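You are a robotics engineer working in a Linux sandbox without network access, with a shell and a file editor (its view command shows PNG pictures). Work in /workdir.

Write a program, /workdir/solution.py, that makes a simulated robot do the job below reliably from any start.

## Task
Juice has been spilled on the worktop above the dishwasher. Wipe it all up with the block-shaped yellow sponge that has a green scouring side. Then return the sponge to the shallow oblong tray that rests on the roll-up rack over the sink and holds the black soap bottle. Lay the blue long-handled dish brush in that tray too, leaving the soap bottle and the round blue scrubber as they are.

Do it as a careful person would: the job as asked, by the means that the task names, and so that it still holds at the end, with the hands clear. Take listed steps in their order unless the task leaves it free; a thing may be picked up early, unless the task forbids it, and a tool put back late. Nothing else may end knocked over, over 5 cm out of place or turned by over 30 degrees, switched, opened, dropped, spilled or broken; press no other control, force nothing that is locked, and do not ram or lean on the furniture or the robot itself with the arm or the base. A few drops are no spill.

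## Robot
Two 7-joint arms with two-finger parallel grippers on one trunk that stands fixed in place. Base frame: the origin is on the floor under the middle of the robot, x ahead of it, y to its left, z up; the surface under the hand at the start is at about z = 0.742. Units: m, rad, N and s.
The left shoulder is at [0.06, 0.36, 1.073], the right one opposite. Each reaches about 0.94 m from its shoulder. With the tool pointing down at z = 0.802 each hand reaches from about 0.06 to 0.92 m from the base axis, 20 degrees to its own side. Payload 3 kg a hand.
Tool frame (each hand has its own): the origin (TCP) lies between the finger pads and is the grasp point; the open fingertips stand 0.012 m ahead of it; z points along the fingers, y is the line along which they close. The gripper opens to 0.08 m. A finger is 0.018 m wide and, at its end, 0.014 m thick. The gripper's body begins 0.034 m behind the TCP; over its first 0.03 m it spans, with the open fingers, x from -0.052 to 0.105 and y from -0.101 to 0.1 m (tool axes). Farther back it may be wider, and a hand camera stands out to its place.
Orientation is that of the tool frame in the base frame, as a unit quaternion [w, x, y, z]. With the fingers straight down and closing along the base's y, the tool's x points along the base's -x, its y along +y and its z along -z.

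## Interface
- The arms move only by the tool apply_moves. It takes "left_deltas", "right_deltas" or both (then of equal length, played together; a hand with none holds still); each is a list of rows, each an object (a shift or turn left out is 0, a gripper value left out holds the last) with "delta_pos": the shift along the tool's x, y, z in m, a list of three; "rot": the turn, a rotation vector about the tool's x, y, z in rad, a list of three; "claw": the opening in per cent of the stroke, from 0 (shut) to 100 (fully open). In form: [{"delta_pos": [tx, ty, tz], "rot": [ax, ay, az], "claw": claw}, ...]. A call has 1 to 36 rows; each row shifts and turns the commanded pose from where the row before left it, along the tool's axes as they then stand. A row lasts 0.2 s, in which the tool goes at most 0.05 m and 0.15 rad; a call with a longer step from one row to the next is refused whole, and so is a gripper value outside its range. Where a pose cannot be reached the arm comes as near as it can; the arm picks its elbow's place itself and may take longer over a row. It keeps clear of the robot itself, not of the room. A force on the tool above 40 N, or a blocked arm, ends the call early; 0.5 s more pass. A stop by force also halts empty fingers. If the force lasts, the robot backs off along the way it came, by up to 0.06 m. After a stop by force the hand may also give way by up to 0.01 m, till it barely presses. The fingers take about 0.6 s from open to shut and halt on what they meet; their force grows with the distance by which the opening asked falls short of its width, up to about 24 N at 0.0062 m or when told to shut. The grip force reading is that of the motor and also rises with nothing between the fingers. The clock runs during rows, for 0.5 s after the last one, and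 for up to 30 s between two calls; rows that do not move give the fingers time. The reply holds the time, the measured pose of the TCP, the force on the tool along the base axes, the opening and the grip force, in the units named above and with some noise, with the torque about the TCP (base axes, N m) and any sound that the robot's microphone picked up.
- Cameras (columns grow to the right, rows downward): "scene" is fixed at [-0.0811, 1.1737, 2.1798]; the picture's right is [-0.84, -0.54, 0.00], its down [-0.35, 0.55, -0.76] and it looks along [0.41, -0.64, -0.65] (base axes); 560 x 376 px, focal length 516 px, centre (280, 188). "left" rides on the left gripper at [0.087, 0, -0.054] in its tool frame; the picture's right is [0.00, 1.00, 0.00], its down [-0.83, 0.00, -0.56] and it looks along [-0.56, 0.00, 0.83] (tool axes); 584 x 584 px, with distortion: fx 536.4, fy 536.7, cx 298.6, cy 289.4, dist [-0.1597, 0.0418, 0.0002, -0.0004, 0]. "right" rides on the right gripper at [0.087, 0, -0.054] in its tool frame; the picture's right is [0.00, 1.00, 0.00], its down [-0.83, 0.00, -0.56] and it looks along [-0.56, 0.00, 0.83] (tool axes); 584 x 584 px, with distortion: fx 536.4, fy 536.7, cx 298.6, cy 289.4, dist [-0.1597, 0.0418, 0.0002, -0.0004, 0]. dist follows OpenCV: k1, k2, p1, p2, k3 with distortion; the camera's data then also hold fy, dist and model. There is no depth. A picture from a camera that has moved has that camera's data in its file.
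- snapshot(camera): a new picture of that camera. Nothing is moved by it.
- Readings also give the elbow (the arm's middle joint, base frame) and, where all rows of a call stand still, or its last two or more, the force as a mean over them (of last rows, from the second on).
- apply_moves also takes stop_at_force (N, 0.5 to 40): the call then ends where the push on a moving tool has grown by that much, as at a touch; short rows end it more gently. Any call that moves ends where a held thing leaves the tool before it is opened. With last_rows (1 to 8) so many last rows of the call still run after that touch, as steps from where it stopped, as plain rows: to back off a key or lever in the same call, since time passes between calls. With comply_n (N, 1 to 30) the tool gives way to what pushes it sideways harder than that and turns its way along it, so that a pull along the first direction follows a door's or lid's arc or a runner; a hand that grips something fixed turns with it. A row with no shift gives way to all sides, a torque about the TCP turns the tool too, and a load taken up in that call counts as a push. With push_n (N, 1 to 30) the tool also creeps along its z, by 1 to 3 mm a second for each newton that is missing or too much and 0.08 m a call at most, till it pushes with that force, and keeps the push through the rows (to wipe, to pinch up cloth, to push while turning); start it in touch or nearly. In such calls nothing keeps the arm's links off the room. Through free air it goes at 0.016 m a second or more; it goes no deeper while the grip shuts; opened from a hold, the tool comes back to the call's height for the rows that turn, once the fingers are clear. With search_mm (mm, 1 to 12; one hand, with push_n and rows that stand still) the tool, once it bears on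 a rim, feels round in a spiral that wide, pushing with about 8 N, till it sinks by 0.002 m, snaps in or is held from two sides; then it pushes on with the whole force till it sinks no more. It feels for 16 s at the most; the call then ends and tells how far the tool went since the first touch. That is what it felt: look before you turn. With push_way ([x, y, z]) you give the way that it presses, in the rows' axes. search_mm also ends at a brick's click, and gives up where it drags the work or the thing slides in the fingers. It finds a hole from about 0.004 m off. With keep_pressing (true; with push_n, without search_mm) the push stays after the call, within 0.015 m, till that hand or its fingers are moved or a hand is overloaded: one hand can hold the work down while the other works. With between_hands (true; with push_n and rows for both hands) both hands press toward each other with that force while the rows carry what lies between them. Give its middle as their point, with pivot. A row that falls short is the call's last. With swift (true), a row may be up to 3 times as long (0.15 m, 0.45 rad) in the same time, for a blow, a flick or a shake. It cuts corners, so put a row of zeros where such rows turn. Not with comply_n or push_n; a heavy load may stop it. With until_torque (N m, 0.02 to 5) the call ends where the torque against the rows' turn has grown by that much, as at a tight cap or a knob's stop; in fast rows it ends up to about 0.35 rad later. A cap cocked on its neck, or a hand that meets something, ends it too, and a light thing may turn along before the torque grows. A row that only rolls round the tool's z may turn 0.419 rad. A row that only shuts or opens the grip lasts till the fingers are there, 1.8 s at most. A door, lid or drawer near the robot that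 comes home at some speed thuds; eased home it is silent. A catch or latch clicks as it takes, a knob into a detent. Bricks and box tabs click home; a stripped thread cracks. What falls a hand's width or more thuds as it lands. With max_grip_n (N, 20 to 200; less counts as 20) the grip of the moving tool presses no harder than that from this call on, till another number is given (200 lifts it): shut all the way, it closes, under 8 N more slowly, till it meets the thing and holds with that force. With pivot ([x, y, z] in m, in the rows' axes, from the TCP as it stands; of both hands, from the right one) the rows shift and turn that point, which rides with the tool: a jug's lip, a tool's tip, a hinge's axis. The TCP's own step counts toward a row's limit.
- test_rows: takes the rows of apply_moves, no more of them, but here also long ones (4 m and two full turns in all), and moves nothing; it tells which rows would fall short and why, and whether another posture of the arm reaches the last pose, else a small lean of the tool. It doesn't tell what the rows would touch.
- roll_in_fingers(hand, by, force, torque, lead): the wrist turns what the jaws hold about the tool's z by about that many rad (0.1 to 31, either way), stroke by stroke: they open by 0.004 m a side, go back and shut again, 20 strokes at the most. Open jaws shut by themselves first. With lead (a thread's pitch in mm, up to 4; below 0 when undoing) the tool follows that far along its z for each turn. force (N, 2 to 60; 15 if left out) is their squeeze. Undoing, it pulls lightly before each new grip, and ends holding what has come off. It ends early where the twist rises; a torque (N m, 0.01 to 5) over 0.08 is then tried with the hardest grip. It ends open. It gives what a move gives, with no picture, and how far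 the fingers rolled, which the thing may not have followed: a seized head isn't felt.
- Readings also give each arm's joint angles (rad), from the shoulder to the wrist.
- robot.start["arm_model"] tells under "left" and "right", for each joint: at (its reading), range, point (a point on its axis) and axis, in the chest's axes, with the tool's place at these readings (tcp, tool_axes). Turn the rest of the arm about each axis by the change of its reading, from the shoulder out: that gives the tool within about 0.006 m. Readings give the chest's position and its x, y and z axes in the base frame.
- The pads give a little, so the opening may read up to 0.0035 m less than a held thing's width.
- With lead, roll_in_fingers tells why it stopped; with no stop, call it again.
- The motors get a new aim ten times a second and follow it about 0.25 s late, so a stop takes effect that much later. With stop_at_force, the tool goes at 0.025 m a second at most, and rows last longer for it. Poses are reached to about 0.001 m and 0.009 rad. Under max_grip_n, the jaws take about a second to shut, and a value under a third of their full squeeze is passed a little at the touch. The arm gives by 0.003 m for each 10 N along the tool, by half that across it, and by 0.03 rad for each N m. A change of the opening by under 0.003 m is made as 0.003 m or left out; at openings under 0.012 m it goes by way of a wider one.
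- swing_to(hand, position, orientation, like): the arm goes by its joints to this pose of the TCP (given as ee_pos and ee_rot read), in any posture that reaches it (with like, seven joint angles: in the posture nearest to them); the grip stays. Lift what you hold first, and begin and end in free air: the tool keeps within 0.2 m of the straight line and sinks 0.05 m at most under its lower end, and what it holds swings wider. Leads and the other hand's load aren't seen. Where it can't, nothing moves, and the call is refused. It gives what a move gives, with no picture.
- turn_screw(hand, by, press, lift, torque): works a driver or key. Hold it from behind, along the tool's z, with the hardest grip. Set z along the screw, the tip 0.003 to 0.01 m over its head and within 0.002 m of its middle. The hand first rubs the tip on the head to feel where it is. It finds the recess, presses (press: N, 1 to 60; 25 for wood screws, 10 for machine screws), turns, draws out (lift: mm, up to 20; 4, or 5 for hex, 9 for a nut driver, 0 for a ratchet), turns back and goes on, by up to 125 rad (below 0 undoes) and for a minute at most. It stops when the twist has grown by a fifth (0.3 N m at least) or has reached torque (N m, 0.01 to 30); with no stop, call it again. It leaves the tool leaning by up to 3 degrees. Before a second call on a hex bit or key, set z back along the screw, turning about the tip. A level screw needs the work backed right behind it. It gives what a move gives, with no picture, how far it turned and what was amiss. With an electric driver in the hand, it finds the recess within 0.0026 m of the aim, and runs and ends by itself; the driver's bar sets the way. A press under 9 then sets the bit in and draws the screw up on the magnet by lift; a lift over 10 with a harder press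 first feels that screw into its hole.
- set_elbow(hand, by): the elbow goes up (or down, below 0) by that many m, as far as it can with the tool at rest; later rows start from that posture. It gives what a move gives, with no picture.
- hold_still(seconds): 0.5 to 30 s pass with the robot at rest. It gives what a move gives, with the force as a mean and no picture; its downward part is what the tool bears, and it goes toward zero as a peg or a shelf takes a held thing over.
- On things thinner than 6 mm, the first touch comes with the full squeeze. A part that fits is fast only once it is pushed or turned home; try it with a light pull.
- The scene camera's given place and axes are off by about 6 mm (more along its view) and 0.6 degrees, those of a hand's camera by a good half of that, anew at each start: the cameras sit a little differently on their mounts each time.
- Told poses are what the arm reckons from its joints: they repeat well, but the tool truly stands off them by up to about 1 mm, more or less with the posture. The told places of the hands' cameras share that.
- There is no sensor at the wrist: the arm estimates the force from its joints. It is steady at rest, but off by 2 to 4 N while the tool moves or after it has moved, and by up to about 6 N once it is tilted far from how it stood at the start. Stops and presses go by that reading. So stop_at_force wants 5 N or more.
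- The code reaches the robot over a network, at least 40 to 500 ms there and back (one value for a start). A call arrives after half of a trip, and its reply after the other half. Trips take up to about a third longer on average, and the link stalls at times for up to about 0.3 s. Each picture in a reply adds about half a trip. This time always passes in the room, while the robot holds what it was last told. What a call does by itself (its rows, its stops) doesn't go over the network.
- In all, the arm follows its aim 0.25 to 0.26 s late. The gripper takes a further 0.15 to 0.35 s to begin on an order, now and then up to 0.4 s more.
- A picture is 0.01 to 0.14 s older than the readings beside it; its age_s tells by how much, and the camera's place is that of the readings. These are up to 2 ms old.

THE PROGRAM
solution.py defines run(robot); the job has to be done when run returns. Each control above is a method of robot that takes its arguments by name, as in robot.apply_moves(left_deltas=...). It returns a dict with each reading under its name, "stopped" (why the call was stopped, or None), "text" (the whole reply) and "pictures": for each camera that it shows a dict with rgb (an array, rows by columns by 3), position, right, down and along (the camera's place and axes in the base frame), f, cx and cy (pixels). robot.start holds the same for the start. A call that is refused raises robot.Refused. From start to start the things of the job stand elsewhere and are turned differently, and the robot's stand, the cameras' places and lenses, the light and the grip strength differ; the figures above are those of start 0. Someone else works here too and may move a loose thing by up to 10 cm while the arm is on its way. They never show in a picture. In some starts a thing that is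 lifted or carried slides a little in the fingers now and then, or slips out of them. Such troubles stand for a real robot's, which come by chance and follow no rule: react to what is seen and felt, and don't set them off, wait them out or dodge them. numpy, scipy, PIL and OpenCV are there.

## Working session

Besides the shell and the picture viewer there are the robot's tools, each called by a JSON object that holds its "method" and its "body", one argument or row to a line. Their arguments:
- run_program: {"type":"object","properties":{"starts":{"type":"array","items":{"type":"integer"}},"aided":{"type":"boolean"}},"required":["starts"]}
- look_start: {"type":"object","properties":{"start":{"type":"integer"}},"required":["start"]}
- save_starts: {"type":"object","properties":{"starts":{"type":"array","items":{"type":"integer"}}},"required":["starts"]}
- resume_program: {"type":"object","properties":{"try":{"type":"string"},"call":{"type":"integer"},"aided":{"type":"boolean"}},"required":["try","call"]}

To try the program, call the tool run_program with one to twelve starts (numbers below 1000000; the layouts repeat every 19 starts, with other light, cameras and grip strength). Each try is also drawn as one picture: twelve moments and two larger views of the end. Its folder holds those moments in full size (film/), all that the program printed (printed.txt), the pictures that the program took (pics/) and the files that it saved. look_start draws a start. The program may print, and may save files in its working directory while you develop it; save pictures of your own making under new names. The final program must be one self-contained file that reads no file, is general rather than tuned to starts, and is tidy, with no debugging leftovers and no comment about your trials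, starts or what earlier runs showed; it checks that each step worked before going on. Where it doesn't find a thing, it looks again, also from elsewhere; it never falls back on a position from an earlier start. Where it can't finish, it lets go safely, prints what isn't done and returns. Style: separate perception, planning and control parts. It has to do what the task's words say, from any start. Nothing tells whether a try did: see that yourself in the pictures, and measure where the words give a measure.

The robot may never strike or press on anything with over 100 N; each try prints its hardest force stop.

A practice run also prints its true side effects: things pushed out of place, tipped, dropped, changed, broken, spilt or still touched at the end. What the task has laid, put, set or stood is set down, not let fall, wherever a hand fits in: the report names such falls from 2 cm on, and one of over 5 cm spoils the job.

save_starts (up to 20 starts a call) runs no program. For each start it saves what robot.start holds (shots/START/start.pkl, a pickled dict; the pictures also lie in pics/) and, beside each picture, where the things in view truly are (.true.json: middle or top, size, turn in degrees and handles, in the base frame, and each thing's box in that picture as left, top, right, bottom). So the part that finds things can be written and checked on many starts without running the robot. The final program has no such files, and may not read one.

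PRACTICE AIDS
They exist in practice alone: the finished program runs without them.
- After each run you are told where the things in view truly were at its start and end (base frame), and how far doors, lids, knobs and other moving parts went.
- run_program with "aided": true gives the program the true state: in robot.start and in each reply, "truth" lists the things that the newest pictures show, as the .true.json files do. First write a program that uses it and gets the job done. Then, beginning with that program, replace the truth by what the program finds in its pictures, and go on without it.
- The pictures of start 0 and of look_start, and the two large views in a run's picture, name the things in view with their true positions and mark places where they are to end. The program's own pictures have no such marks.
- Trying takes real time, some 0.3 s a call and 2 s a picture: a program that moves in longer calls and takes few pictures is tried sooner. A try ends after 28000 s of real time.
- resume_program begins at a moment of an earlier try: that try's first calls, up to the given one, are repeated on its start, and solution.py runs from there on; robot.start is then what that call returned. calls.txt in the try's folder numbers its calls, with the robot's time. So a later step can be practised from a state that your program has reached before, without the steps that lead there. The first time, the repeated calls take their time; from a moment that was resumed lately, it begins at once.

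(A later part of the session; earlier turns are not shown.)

```bash
cd /workdir; ls; ls dev src runs; wc -l src/*.py; cat dev/build.sh; cat src/a_geometry.py
```

```text
__pycache__
dev
out
pics
runs
shots
solution.py
src
start0
dev:
build.sh
cam.py
colors.py
e1.py
e2.py
e3.py
e4.py
e5.py
fitscr.py
fitshape.py
lib0.py
log.py
mont.py
sheet.py
t_fing.py
t_pad.py
t_perc.py
t_plan.py

runs:
002_start1
003_start0
004_start0
005_start0
006_start0
007_start0
008_start0
009_start0
010_start0
010_start3
011_start0

src:
a_geometry.py
b_perception.py
c_planning.py
d_control.py
e_job.py
  226 src/a_geometry.py
  434 src/b_perception.py
  409 src/c_planning.py
  108 src/d_control.py
  321 src/e_job.py
 1498 total
#!/bin/sh
cd /workdir && cat src/*.py > solution.py && if [ "$1" = log ]; then cat dev/log.py >> solution.py; fi; python3 -m py_compile solution.py && wc -l solution.py
"""Wipe up spilled juice with the sponge, then lay the sponge and the dish brush in the tray.

Parts: geometry and shapes, perception, planning, control, and the job that ties them together.
Lengths are in metres, angles in radians; poses are 4 x 4 matrices in the base frame.
"""
import itertools
from dataclasses import dataclass, field
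from functools import lru_cache

import cv2
import numpy as np
from scipy import ndimage
from scipy.optimize import least_squares
from scipy.spatial import ConvexHull
from scipy.spatial.transform import Rotation

# ======================================================================================
# Geometry and shapes
# ======================================================================================

UP = np.array([0.0, 0.0, 1.0])
AHEAD = np.array([1.0, 0.0, 0.0])

HANDS = ("left", "right")
FINGERS_DOWN = np.diag([-1.0, 1.0, -1.0])
STROKE = 0.08
CAMERA_AT = np.array([0.087, 0.0, -0.054])      # in the tool frame
CAMERA_ALONG = np.array([-0.56, 0.0, 0.83])

USUAL_WORKTOP_HEIGHT = 0.915        # first guess only; the height is measured in each run
USABLE_WORKTOP_DEPTH = 0.53         # from the wall, with a safe margin to the front edge
RACK_ABOVE_WORKTOP = 0.014
TRAY_HALF = np.array([0.185, 0.091])
TRAY_FLOOR_HALF = np.array([0.174, 0.080])
TRAY_FLOOR_ABOVE_WORKTOP = 0.017
TRAY_DEPTH = 0.015
SPONGE_HALF = np.array([0.055, 0.033, 0.014])
SCRUBBER_RADIUS, SCRUBBER_HEIGHT = 0.054, 0.098
BOTTLE_RADIUS, BOTTLE_HEIGHT = 0.045, 0.24
TOWEL_STAND_RADIUS, TOWEL_STAND_HEIGHT = 0.075, 0.32


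def turn(axis, angle):
    return Rotation.from_rotvec(angle * np.eye(3)["xyz".index(axis)]).as_matrix()


def make_pose(position=(0.0, 0.0, 0.0), rotation=np.eye(3)):
    pose = np.eye(4)
    pose[:3, :3], pose[:3, 3] = rotation, position
    return pose


def transform(pose, points):
    """Points carried by one pose, or by each of a stack of poses."""
    moved = np.atleast_2d(points) @ np.swapaxes(pose[..., :3, :3], -1, -2) + pose[..., None, :3, 3]
    return moved[..., 0, :] if np.ndim(points) == 1 else moved


def shifted(pose, offset):
    return make_pose(pose[:3, 3] + offset, pose[:3, :3])


def backed_off(pose, distance):
    """A tool pose, or each of a stack, drawn back along its fingers."""
    return pose @ make_pose(-distance * UP)


def hand_rotation(yaw, lean=0.0, roll=0.0):
    """Fingers down, the camera looking toward the yaw; a positive lean points the fingers that way too."""
    return turn("z", yaw) @ turn("x", roll) @ turn("y", -lean) @ FINGERS_DOWN


def tool_pose(reading, hand):
    w, x, y, z = reading[f"{hand}_ee_rot"]
    return make_pose(reading[f"{hand}_ee_pos"], Rotation.from_quat([x, y, z, w]).as_matrix())


def heading(pose):
    return np.arctan2(pose[1, 0], pose[0, 0])


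def wrapped(angle, middle=0.0):
    return (angle - middle + np.pi) % (2 * np.pi) - np.pi + middle


def angle_between(pose, other):
    return Rotation.from_matrix(pose[:3, :3].T @ other[:3, :3]).magnitude()


def distance_between(pose, other):
    return np.linalg.norm(pose[:3, 3] - other[:3, 3])


def ring(centre, radius, pitch=0.0, count=16):
    """A circle whose axis leans from z toward x by pitch."""
    angles = np.linspace(0, 2 * np.pi, count, endpoint=False)
    flat = radius * np.column_stack([np.cos(angles), np.sin(angles), np.zeros(count)])
    return flat @ turn("y", pitch).T + centre


class Solid:
    """A convex body: the hull of its corner points."""

    def __init__(self, *corners):
        self.corners = np.vstack(corners)
        hull = ConvexHull(self.corners)
        self.triangles = hull.simplices
        self.planes = np.unique(hull.equations.round(6), axis=0)
        self.low, self.high = self.corners.min(0), self.corners.max(0)

    def at(self, pose):
        return Solid(transform(pose, self.corners))

    def distance(self, points):
        """A lower bound of each point's distance from the body, negative inside."""
        return (points @ self.planes[:, :3].T + self.planes[:, 3]).max(-1)

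    def skin(self, spacing):
        """The corners, and points spread over the faces."""
        weights = np.array([(i, j, 24 - i - j) for i in range(25) for j in range(25 - i)]) / 24
        dense = (weights @ self.corners[self.triangles]).reshape(-1, 3)
        keep = np.unique(np.floor(dense / spacing), axis=0, return_index=True)[1]
        return np.vstack([self.corners, dense[keep]])


def box(xs, ys, zs):
    return Solid(list(itertools.product(xs, ys, zs)))


def cylinder(foot, radius, height):
    return Solid(ring(foot, radius), ring(foot + height * UP, radius))


class Shape:
    """A thing made of convex parts. Each attitude is a rotation in which it lies at rest."""

    def __init__(self, name, colour, parts, core, attitudes=(np.eye(3),), period=2 * np.pi):
        self.name, self.colour, self.parts = name, colour, parts
        self.core = np.array(core)          # middle of its bulkiest part
        self.attitudes = attitudes
        self.period = period                # the turn about z after which it looks the same
        self.corners = np.vstack([part.corners for part in parts])
        self.skin = np.vstack([part.skin(0.016) for part in parts])
        self.middle = (self.corners.min(0) + self.corners.max(0)) / 2
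        self.radius = np.linalg.norm(self.corners - self.middle, axis=1).max()

    def resting(self, core_xy, rotation, support_z):
        """Its pose with this rotation, the core over core_xy and the lowest point on the support."""
        height = support_z - (self.corners @ rotation[2]).min()
        return make_pose([*(core_xy - (rotation @ self.core)[:2]), height], rotation)

    def attitude(self, pose):
        """The attitude of rest that is nearest to the pose."""
        return max(self.attitudes, key=lambda attitude: attitude[2] @ pose[2, :3])

    def bottom(self, pose):
        return transform(pose, self.corners)[:, 2].min()

    def solids(self, pose):
        return [part.at(pose) for part in self.parts]

    def outlines(self, pose):
        return [transform(pose, part.corners) for part in self.parts]

    def displacement(self, pose, other):
        """How far the point that moves most lies apart in two poses."""
        return np.linalg.norm(transform(pose, self.corners) - transform(other, self.corners), axis=1).max()


def sponge_shape():
    """Origin in the middle, x along its length."""
    rounding = 0.011
    centres = np.array(list(itertools.product((-1, 1), repeat=3))) * (SPONGE_HALF - [rounding, rounding, 0])
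    points = np.vstack([ring(centre, rounding - 0.001, count=12) for centre in centres])
    return Shape("sponge", "sponge", [Solid(points[ConvexHull(points).vertices])], (0, 0, 0),
                 attitudes=[turn("x", roll) for roll in (0.0, np.pi / 2, -np.pi / 2)], period=np.pi)


def brush_shape():
    """Standing on its bristles: origin under the head, x along the handle."""
    lean = 0.093

    def head(height, radius):
        return ring(0.003 * UP + height * turn("y", lean)[:, 2], radius, lean)

    spine = [(0.012, 0.054, 0.007, 0.0), (0.078, 0.049, 0.0065, 0.2), (0.116, 0.038, 0.0068, 0.35),
             (0.173, 0.0125, 0.0058, 0.45), (0.188, 0.004, 0.0035, 0.5)]
    sections = [ring((x, 0, z), radius, np.pi / 2 + slope, 8) for x, z, radius, slope in spine]
    parts = [Solid(head(0.0, 0.029), head(0.039, 0.021)),
             Solid(head(0.039, 0.0235), head(0.049, 0.023), head(0.054, 0.014)),
             Solid(*sections[0:2]), Solid(*sections[1:3]), Solid(*sections[2:5])]
    toppled = [turn("y", pitch) @ turn("x", side * roll) for roll, pitch in ((1.9, 0.17), (2.7, 0.1))
               for side in (-1, 1)]
    return Shape("dish brush", "blue", parts, (0.003, 0, 0.033), attitudes=[np.eye(3), *toppled])


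def scrubber_shape():
    """Origin under the middle, x along its loop handle."""
    body = Solid(ring((0, 0, 0), 0.05, count=24), ring((0, 0, 0.048), SCRUBBER_RADIUS, count=24))
    loop = Solid([(x, y, z) for y in (-0.008, 0.008) for side in (-1, 1)
                  for x, z in ((0.047 * side, 0.05), (0.045 * side, 0.075), (0.028 * side, 0.094))])
    return Shape("scrubber", "blue", [body, loop], (0, 0, 0.04), period=np.pi)


SPONGE, BRUSH, SCRUBBER = sponge_shape(), brush_shape(), scrubber_shape()


def finger_solids(opening, swell=0.0):
    """The two fingers in the tool frame."""
    return [Solid([(x, side * y, z) for x in (-0.009 - swell, 0.009 + swell)
                   for z, thickness in ((0.012 + swell, 0.014), (-0.034, 0.026))
                   for y in (opening / 2 - swell, opening / 2 + thickness + swell)])
            for side in (-1, 1)]


HAND_BODY = [box((-0.052, 0.035), (-0.101, 0.101), (-0.1, -0.034)),
             box((0.0, 0.105), (-0.035, 0.035), (-0.08, -0.034)),
             cylinder(-0.26 * UP, 0.06, 0.16)]


@lru_cache(maxsize=None)
def hand_skin(opening):
    return np.vstack([solid.skin(0.012) for solid in finger_solids(opening)]
                     + [solid.skin(0.022) for solid in HAND_BODY])
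```

```bash
cd /workdir; cat src/b_perception.py
```

```text
# ======================================================================================
# Perception
# ======================================================================================

SLIDE_AND_TURN = (0, 1, 5)          # free parameters of a fit: shifts x, y, z, turns x, y, z
BETWEEN_PADS = (0, 2, 4)
ALL_FREE = (0, 1, 2, 3, 4, 5)
CLEAR_MATCH = {SPONGE: 0.9, BRUSH: 0.8, SCRUBBER: 0.85}
FAIR_MATCH = {SPONGE: 0.75, BRUSH: 0.6, SCRUBBER: 0.7}


def disc(radius):
    size = 2 * max(1, int(round(radius))) + 1
    return cv2.getStructuringElement(cv2.MORPH_ELLIPSE, (size, size))


def morph(mask, operation, radius):
    return cv2.morphologyEx(mask.astype(np.uint8), operation, disc(radius)) > 0


def blobs(mask, min_area):
    """Connected pieces of a mask, the largest first."""
    count, labels, stats, _ = cv2.connectedComponentsWithStats(mask.astype(np.uint8))
    areas = stats[:, cv2.CC_STAT_AREA]
    return [labels == i for i in sorted(range(1, count), key=lambda i: -areas[i]) if areas[i] >= min_area]


class View:
    """One picture, undistorted, with the place of its camera."""

    def __init__(self, picture):
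        self.origin = np.array(picture["position"], float)
        self.axes = np.array([picture["right"], picture["down"], picture["along"]], float)
        self.focal = np.array([picture["f"], picture.get("fy", picture["f"])])
        pad = 30 if "dist" in picture else 0
        self.centre = np.array([picture["cx"], picture["cy"]]) + pad
        height, width = picture["rgb"].shape[:2]
        given, padded = (np.array([[self.focal[0], 0, cx], [0, self.focal[1], cy], [0, 0, 1]])
                         for cx, cy in (self.centre - pad, self.centre))
        us, vs = cv2.initUndistortRectifyMap(given, np.array(picture.get("dist", [0.0] * 5), float), None, padded,
                                             (width + 2 * pad, height + 2 * pad), cv2.CV_32FC1)
        rgb = cv2.remap(picture["rgb"], us, vs, cv2.INTER_LINEAR, borderMode=cv2.BORDER_REPLICATE)
        self.rgb = cv2.GaussianBlur(rgb.astype(np.float32) / 255, (0, 0), 0.7)
        self.visible = (us > 1) & (us < width - 2) & (vs > 1) & (vs < height - 2)
        self.hue, self.saturation, self.value = cv2.split(cv2.cvtColor(self.rgb, cv2.COLOR_RGB2HSV))
        self.masks = {}

    def depth(self, points):
        return (points - self.origin) @ self.axes[2]

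    def project(self, points):
        local = (points - self.origin) @ self.axes.T
        return local[..., :2] / np.maximum(local[..., 2:], 0.01) * self.focal + self.centre

    def scale(self, point):
        """Pixels per metre at the point."""
        return self.focal[0] / max(self.depth(point), 0.03)

    def on_plane(self, pixels, z):
        flat = (np.asarray(pixels, float) - self.centre) / self.focal
        rays = flat @ self.axes[:2] + self.axes[2]
        return self.origin + rays * (z - self.origin[2]) / np.minimum(rays[..., 2:], -1e-3)

    def sample(self, image, points):
        """The image's values where a two-dimensional array of points appears; zero outside."""
        pixels = self.project(points).astype(np.float32)
        return cv2.remap(image.astype(np.float32), pixels[..., 0], pixels[..., 1], cv2.INTER_LINEAR)

    def sees(self, points):
        return self.sample(self.visible, points) > 0.99

    def draw(self, corner_sets):
        """The silhouette of convex bodies."""
        canvas = np.zeros(self.visible.shape, np.uint8)
        for corners in corner_sets:
            if self.depth(corners).max() > 0.02:
                outline = cv2.convexHull(np.round(self.project(corners) * 4).astype(np.int32))
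                cv2.fillConvexPoly(canvas, outline, 1, shift=2)
        return canvas > 0

    def hide(self, corner_sets, margin):
        """Leave the pixels that these bodies cover out of account."""
        self.visible &= ~morph(self.draw(corner_sets), cv2.MORPH_DILATE, margin)

    def hued(self, low, high, saturation):
        return (self.hue > low) & (self.hue < high) & (self.saturation > saturation) & (self.value > 0.06)

    def mask(self, colour):
        if colour not in self.masks:
            mask = morph(self.hued(180, 216, 0.42), cv2.MORPH_OPEN, 1)
            if colour == "sponge":
                scrubber_stripe = morph(mask, cv2.MORPH_CLOSE, 15)
                green = morph(self.hued(110, 158, 0.45), cv2.MORPH_OPEN, 1)
                yellow = morph(self.hued(41, 110, 0.58), cv2.MORPH_OPEN, 1) & ~scrubber_stripe
                mask = ndimage.binary_propagation(green, mask=morph(green | yellow, cv2.MORPH_CLOSE, 2))
            self.masks[colour] = mask
        return self.masks[colour] & self.visible


def outline_distance(polygons, pixels):
    """Signed distance of pixels from the outline of the hulls of these point sets."""
    distances = []
    for points in polygons:
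        hull = points[cv2.convexHull(points.astype(np.float32), returnPoints=False)[:, 0]]
        edges = np.roll(hull, -1, axis=0) - hull
        normals = edges[:, ::-1] * [1, -1] / (np.linalg.norm(edges, axis=1, keepdims=True) + 1e-9)
        distances.append((pixels @ normals.T - (hull * normals).sum(1)).max(1))
    return np.min(distances, axis=0)


def mount_error(view, tool):
    """How far, in the tool frame, a hand's camera sits off its told place, from how it shows the open pads."""
    pad = np.array([(0.009, 0.0493, 0.0098), (0.009, 0.04, 0.0098), (0.009, 0.0493, -0.0039),
                    (0.009, 0.0405, -0.0141), (-0.0077, 0.04, 0.0123), (-0.0077, 0.04, -0.0059)])
    pads = [pad, pad * [1, -1, 1]]
    drawn = view.draw([transform(tool, corners) for corners in pads]) & view.visible
    near = morph(drawn, cv2.MORPH_DILATE, 35) & view.visible
    dark = morph(view.value < 1.5 * np.median(view.value[drawn]) + 0.04, cv2.MORPH_OPEN, 5) & near
    edge = dark & ~morph(dark, cv2.MORPH_ERODE, 1) & morph(near, cv2.MORPH_ERODE, 2)
    pixels = np.argwhere(edge)[::8, ::-1].astype(float)
    if len(pixels) < 20:
        return np.zeros(3)

    def misfit(shift):
        return outline_distance([view.project(transform(tool, corners + shift)) for corners in pads], pixels) + 0.5

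    shift = np.zeros(3)
    for tolerance in (6.0, 2.0):
        shift = least_squares(misfit, shift, loss="cauchy", f_scale=tolerance, x_scale=1e-3).x
    return -shift


class HandCamera:
    """Turns a hand's pictures into views, with the fingers left out and the mount's error corrected."""

    def __init__(self, hand):
        self.hand = hand
        self.errors = []

    def view(self, reply, tool, opening):
        view = View(reply["pictures"][self.hand])
        if opening > STROKE - 0.001 and len(self.errors) < 5:
            self.errors.append(mount_error(view, tool))
        if self.errors:
            view.origin += tool[:3, :3] @ np.median(self.errors, axis=0)
        view.hide([transform(tool, finger.corners) for finger in finger_solids(opening, 0.003)], 3)
        return view


class Silhouette:
    """The pixels of a thing's colour that one view shows around a guessed pose."""

    def __init__(self, view, shape, pose):
        self.view, self.shape = view, shape
        self.scale = view.scale(transform(pose, shape.core))
        near = ndimage.distance_transform_edt(~self.drawn(pose)) < 0.025 * self.scale
        closed = morph(view.mask(shape.colour), cv2.MORPH_CLOSE, min(0.003 * self.scale, 22))
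        self.mask = ndimage.binary_fill_holes(closed) & view.visible & near
        inner = morph(view.visible & near, cv2.MORPH_ERODE, 2)
        edge = np.argwhere(self.mask & ~morph(self.mask, cv2.MORPH_ERODE, 1) & inner)[:, ::-1]
        self.edge = edge[::max(1, len(edge) // 150)].astype(float)
        self.gap = ndimage.distance_transform_edt(view.visible & ~self.mask)

    def drawn(self, pose):
        return self.view.draw(self.shape.outlines(pose))

    def residuals(self, pose):
        """Misfits in millimetres: of the seen edge from the model's, and of the model from the seen pixels."""
        polygons = [self.view.project(corners) for corners in self.shape.outlines(pose)]
        spill = ndimage.map_coordinates(self.gap, np.vstack(polygons).T[::-1], order=1, mode="nearest")
        edges = outline_distance(polygons, self.edge) + 0.5
        return np.concatenate([edges, spill]) * 1000 / self.scale

    def overlap(self, pose):
        """Shared and joint area of the model's and the seen silhouette, in square metres."""
        drawn = self.drawn(pose) & self.view.visible
        return np.array([(drawn & self.mask).sum(), (drawn | self.mask).sum()]) / self.scale ** 2


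@dataclass
class Sighting:
    pose: np.ndarray
    match: float        # shared over joint area of the silhouettes
    area: float         # shared area


def fit(shape, views, pose, free, axes=np.eye(3), stiffness=0.02):
    """Refine a pose until the shape's outline matches what the views show of its colour."""
    def varied(start, values):
        step = np.zeros(6)
        step[list(free)] = values
        spin = Rotation.from_rotvec(axes @ step[3:] / 100).as_matrix()
        pivot = transform(start, shape.core)
        return make_pose(pivot - spin @ pivot + axes @ step[:3] / 1000, spin) @ start

    silhouettes = []
    for tolerance in (6.0, 1.0):
        silhouettes = [Silhouette(view, shape, pose) for view in views]
        seen = [silhouette for silhouette in silhouettes if len(silhouette.edge) > 12]
        if not seen:
            return Sighting(pose, 0.0, 0.0)
        result = least_squares(
            lambda values: np.concatenate([s.residuals(varied(pose, values - 1)) for s in seen]
                                          + [stiffness * (values - 1)]),
            np.ones(len(free)), loss="cauchy", f_scale=tolerance, diff_step=None, x_scale=10.0,
            ftol=1e-3, xtol=1e-3, max_nfev=40, jac="2-point")
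        pose = varied(pose, result.x - 1)
    shared, joint = sum(silhouette.overlap(pose) for silhouette in silhouettes)
    return Sighting(pose, shared / max(joint, 1e-9), shared)


def guesses(shape, view, support_z, attitudes, allowed):
    """Rough poses that would explain the coloured blobs of a view, the likeliest first."""
    mask = morph(view.mask(shape.colour), cv2.MORPH_CLOSE, 3)
    scored = []
    for blob in blobs(mask, 25)[:5]:
        thickness = ndimage.distance_transform_edt(blob)
        pixel = np.argwhere(thickness > 0.8 * thickness.max()).mean(0)[::-1]
        core = view.on_plane(pixel, support_z + shape.core[2] - shape.corners[:, 2].min())
        if not allowed(core):
            continue
        reach = int(2 * shape.radius * view.scale(core))
        window = tuple(slice(max(int(c) - reach, 0), int(c) + reach) for c in pixel[::-1])
        for attitude, yaw in itertools.product(attitudes, np.arange(0, shape.period, np.pi / 12)):
            pose = shape.resting(core[:2], turn("z", yaw) @ attitude, support_z)
            drawn = (view.draw(shape.outlines(pose)) & view.visible)[window]
            scored.append(((drawn & mask[window]).sum() / max((drawn | blob[window]).sum(), 1), pose))
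    return [pose for _, pose in sorted(scored, key=lambda item: -item[0])]


def spot(shape, views, support_z, allowed):
    """The best rough sighting that any one of the views gives, or None."""
    sightings = [fit(shape, [view], pose, SLIDE_AND_TURN) for view in views
                 for pose in guesses(shape, view, support_z, shape.attitudes[:1], allowed)[:2]]
    sightings = [s for s in sightings if s.match > 0.4 and allowed(transform(s.pose, shape.core))]
    return max(sightings, key=lambda s: s.match ** 2 * s.area, default=None)


def measure(shape, views, support_z, allowed):
    """The full pose from close views, or None; unusual attitudes are tried where the usual one fits badly."""
    best = None
    for attitude in shape.attitudes:
        for pose in [p for view in views for p in guesses(shape, view, support_z, [attitude], allowed)[:2]]:
            sighting = fit(shape, views, fit(shape, views, pose, SLIDE_AND_TURN).pose, ALL_FREE)
            if best is None or sighting.match > best.match:
                best = sighting
            if best.match > CLEAR_MATCH[shape]:
                return best
    return best


def settle(shape, views, sighting, support_z):
    """The sighting laid flat on its support, unless the views speak against that."""
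    rotation = turn("z", heading(sighting.pose)) @ shape.attitudes[0]
    core = transform(sighting.pose, shape.core)
    flat = fit(shape, views, shape.resting(core[:2], rotation, support_z), SLIDE_AND_TURN)
    return flat if shape.displacement(flat.pose, sighting.pose) < 0.012 or flat.match > sighting.match - 0.03 else sighting


def plane_grid(centre, half, spacing, yaw=0.0):
    """A level grid of points; rows run along the yawed x."""
    xs, ys = np.meshgrid(*(np.arange(-h, h + spacing / 2, spacing) for h in half), indexing="ij")
    return np.stack([xs, ys, np.zeros_like(xs)], axis=-1) @ turn("z", yaw).T + centre


def find_tray(views, scrubber_at, floor_z):
    """The tray's pose (middle of its floor, x toward the wall) from its bright rim around the scrubber."""
    spacing, centre = 0.001, np.array([*scrubber_at[:2], floor_z + TRAY_DEPTH])
    along, across = np.round((TRAY_HALF - 0.003) / spacing).astype(int)

    def rim_evidence(yaw):
        grid = plane_grid(centre, 2 * TRAY_HALF - 0.04, spacing, yaw)
        ends, sides = np.zeros((2, *grid.shape[:2]))
        for view in views:
            bright = cv2.GaussianBlur(np.log(view.sample(view.value, grid) + 0.05), (0, 0), 1.0)
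            clear = morph(view.sees(grid) & (view.sample(view.saturation, grid) < 0.45), cv2.MORPH_ERODE, 6)
            for axis, total in enumerate((ends, sides)):
                beside = np.maximum(np.roll(bright, 5, axis), np.roll(bright, -5, axis))
                total += np.clip(bright - beside, -0.05, 0.12) * clear
        ends = ndimage.uniform_filter1d(ends, 2 * across - 20, axis=1)
        sides = ndimage.uniform_filter1d(sides, 2 * along - 20, axis=0)
        score = (ends[:-2 * along, across:-across] + 0.5 * ends[2 * along:, across:-across]
                 + sides[along:-along, :-2 * across] + sides[along:-along, 2 * across:]) / len(views)
        i, j = np.unravel_index(score.argmax(), score.shape)
        return score[i, j], yaw, grid[i + along, j + across]

    _, rough_yaw, _ = max((rim_evidence(yaw) for yaw in np.arange(-0.3, 0.31, 0.03)), key=lambda r: r[0])
    score, yaw, middle = max((rim_evidence(rough_yaw + yaw) for yaw in np.arange(-0.02, 0.021, 0.005)),
                             key=lambda r: r[0])
    return Sighting(make_pose([*middle[:2], floor_z], turn("z", yaw)), score, 0.0)


def find_bottle(views, tray):
    """The foot of the black bottle: the place in the tray above which the views are dark."""
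    feet = plane_grid(tray[:3, 3], TRAY_FLOOR_HALF - 0.025, 0.005, heading(tray))
    dark, seen = np.zeros((2, *feet.shape[:2]))
    for view, height, side in itertools.product(views, (0.05, 0.09, 0.13), (-0.025, 0.0, 0.025)):
        points = feet + height * UP + side * tray[:3, 1]
        open_view = view.sees(points) & (view.sample(view.mask("blue") & (view.value > 0.3), points) < 0.5)
        dark += open_view * (view.sample(view.value, points) < 0.25)
        seen += open_view
    share = dark / (seen + 3)
    return feet[share > 0.9 * share.max()].mean(0) if share.max() > 0.4 else None


def find_towel_stand(views, area):
    """The foot of the paper towel stand, from the golden wire ring that it stands on, or None."""
    spacing = 0.003
    grid = plane_grid(area[0] + 0.006 * UP, area[1], spacing)
    radius = TOWEL_STAND_RADIUS / spacing
    kernel = np.hypot(*np.mgrid[-35:36, -35:36])
    kernel = (np.abs(kernel - radius) < 2).astype(np.float32)
    votes = np.zeros(grid.shape[:2])
    for view in views:
        gold = view.hued(37, 52, 0.5) & view.visible & ~morph(view.mask("sponge"), cv2.MORPH_DILATE, 5)
        gold = morph(view.sample(gold, grid) > 0.3, cv2.MORPH_DILATE, 1)
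        votes += cv2.filter2D(gold.astype(np.float32), -1, kernel / kernel.sum())
    best = np.unravel_index(votes.argmax(), votes.shape)
    return grid[best] - 0.006 * UP if votes[best] > 0.3 else None


def brown_patches(view, grid, min_area):
    """Where on a level grid the view shows brown liquid amid the pale worktop."""
    spacing = np.linalg.norm(grid[0, 1] - grid[0, 0])
    logs = np.log(view.sample(view.rgb, grid) + 0.02)
    seen = view.sees(grid)
    pale = seen & (view.sample(view.saturation, grid) < 0.36) & (view.sample(view.value, grid) > 0.3)
    if pale.sum() < 100:
        return np.zeros_like(seen)
    redder, yellower = (tint - np.median(tint[pale])
                        for tint in (logs[..., 0] - logs[..., 1], logs[..., 1] - logs[..., 2]))
    brown = seen & (redder > 0.12) & (redder < 0.45) & (yellower > 0.1) & (yellower < 2.3 * redder)
    found = np.zeros_like(brown)
    for blob in blobs(morph(brown, cv2.MORPH_OPEN, 1), min_area / spacing ** 2):
        around = seen & morph(blob, cv2.MORPH_DILATE, 0.008 / spacing) & ~morph(blob, cv2.MORPH_DILATE, 0.003 / spacing)
        if around.any() and pale[around].mean() > 0.5 and np.median(redder[blob]) - np.median(redder[around]) > 0.12:
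            found |= blob
    return found


def find_juice(views, area, min_area):
    """Points of an area (middle, half sizes) that show juice, and that no view shows far from any juice."""
    grid = plane_grid(*area, 0.002)
    patches = [brown_patches(view, grid, min_area) for view in views]
    juice = np.any(patches, axis=0)
    for view, patch in zip(views, patches):
        pale = view.sees(grid) & (view.sample(view.saturation, grid) < 0.3) & (view.sample(view.value, grid) > 0.3)
        juice &= morph(patch, cv2.MORPH_DILATE, 8) | ~morph(pale, cv2.MORPH_ERODE, 3)
    return grid[juice]


@dataclass
class Kitchen:
    """What is known of the scene. The worktop lies left of the tray, whose far end is at the wall."""
    worktop_z: float = USUAL_WORKTOP_HEIGHT
    tray: np.ndarray = None
    scrubber: np.ndarray = None
    bottle: np.ndarray = None
    towel_stand: np.ndarray = None
    juice: np.ndarray = field(default_factory=lambda: np.empty((0, 3)))
    things: dict = field(default_factory=dict)      # the poses of the sponge and the brush

    @property
    def floor_z(self):
        return self.worktop_z + TRAY_FLOOR_ABOVE_WORKTOP

    @property
    def wall_x(self):
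        return self.tray[0, 3] + TRAY_HALF[0]

    @property
    def front_x(self):
        return self.wall_x - USABLE_WORKTOP_DEPTH

    @property
    def sink_y(self):
        return self.tray[1, 3] + TRAY_HALF[1] + 0.04

    def worktop_area(self):
        """Middle and half sizes of the worktop beside the sink."""
        half = np.array([USABLE_WORKTOP_DEPTH / 2, 0.35])
        return np.array([self.front_x + half[0], self.sink_y + half[1], self.worktop_z]), half

    def within_bounds(self, point):
        return self.front_x - 0.1 < point[0] < self.wall_x + 0.05 and -0.4 < point[1] - self.sink_y < 0.75

    def tray_overhang(self, points):
        """How far points stand out over the tray's outline; negative inside it."""
        return (np.abs(transform(np.linalg.inv(self.tray), points)[..., :2]) - TRAY_HALF).max()

    def support_z(self, point):
        if self.tray_overhang(point) < 0:
            return self.floor_z
        return self.worktop_z + (RACK_ABOVE_WORKTOP if point[1] < self.sink_y - 0.015 else 0.0)

    def in_tray(self, shape):
        pose = self.things[shape]
        return (self.tray_overhang(transform(pose, shape.corners)) < 0.002
                and shape.bottom(pose) < self.floor_z + 0.7 * TRAY_DEPTH)

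    def tray_contents(self):
        if self.bottle is None:
            bottle = box((0.06, TRAY_HALF[0]), (-TRAY_HALF[1], TRAY_HALF[1]), (0, BOTTLE_HEIGHT)).at(self.tray)
        else:
            bottle = cylinder(self.bottle, BOTTLE_RADIUS, BOTTLE_HEIGHT)
        return [bottle, cylinder(self.scrubber[:3, 3], SCRUBBER_RADIUS, SCRUBBER_HEIGHT)]

    def fixtures(self):
        """All that stays as it is, the worktop first."""
        z = self.worktop_z
        worktop = box((0.2, 1.6), (-1.5, 1.5), (z - 0.3, z))
        if self.tray is None:
            return [worktop]
        wall_x, sink_y = self.wall_x, self.sink_y
        wall = box((wall_x, wall_x + 0.3), (-1.5, 1.5), (z, z + 1))
        rack = box((self.front_x, wall_x), (sink_y - 0.8, sink_y), (z - 0.1, z + RACK_ABOVE_WORKTOP))
        tap = box((wall_x - 0.24, wall_x), (sink_y - 0.8, sink_y - 0.39), (z, z + 0.6))
        (long, wide), (inner_long, inner_wide) = TRAY_HALF, TRAY_HALF - 0.007
        rim = [box(xs, ys, (-0.003, TRAY_DEPTH)).at(self.tray) for side in (-1, 1)
               for xs, ys in (((side * inner_long, side * long), (-wide, wide)),
                              ((-long, long), (side * inner_wide, side * wide)))]
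        if self.towel_stand is None:
            towels = box((wall_x - 0.17, wall_x), (sink_y + 0.5, sink_y + 0.8), (z, z + TOWEL_STAND_HEIGHT))
        else:
            towels = cylinder(self.towel_stand, TOWEL_STAND_RADIUS + 0.012, TOWEL_STAND_HEIGHT)
        return [worktop, wall, rack, tap, towels, *rim, *self.tray_contents()]

    def loose_solids(self, but=None):
        return [solid for shape, pose in self.things.items() if shape is not but for solid in shape.solids(pose)]

    def obstacles(self, but=None):
        return self.fixtures() + self.loose_solids(but)
```

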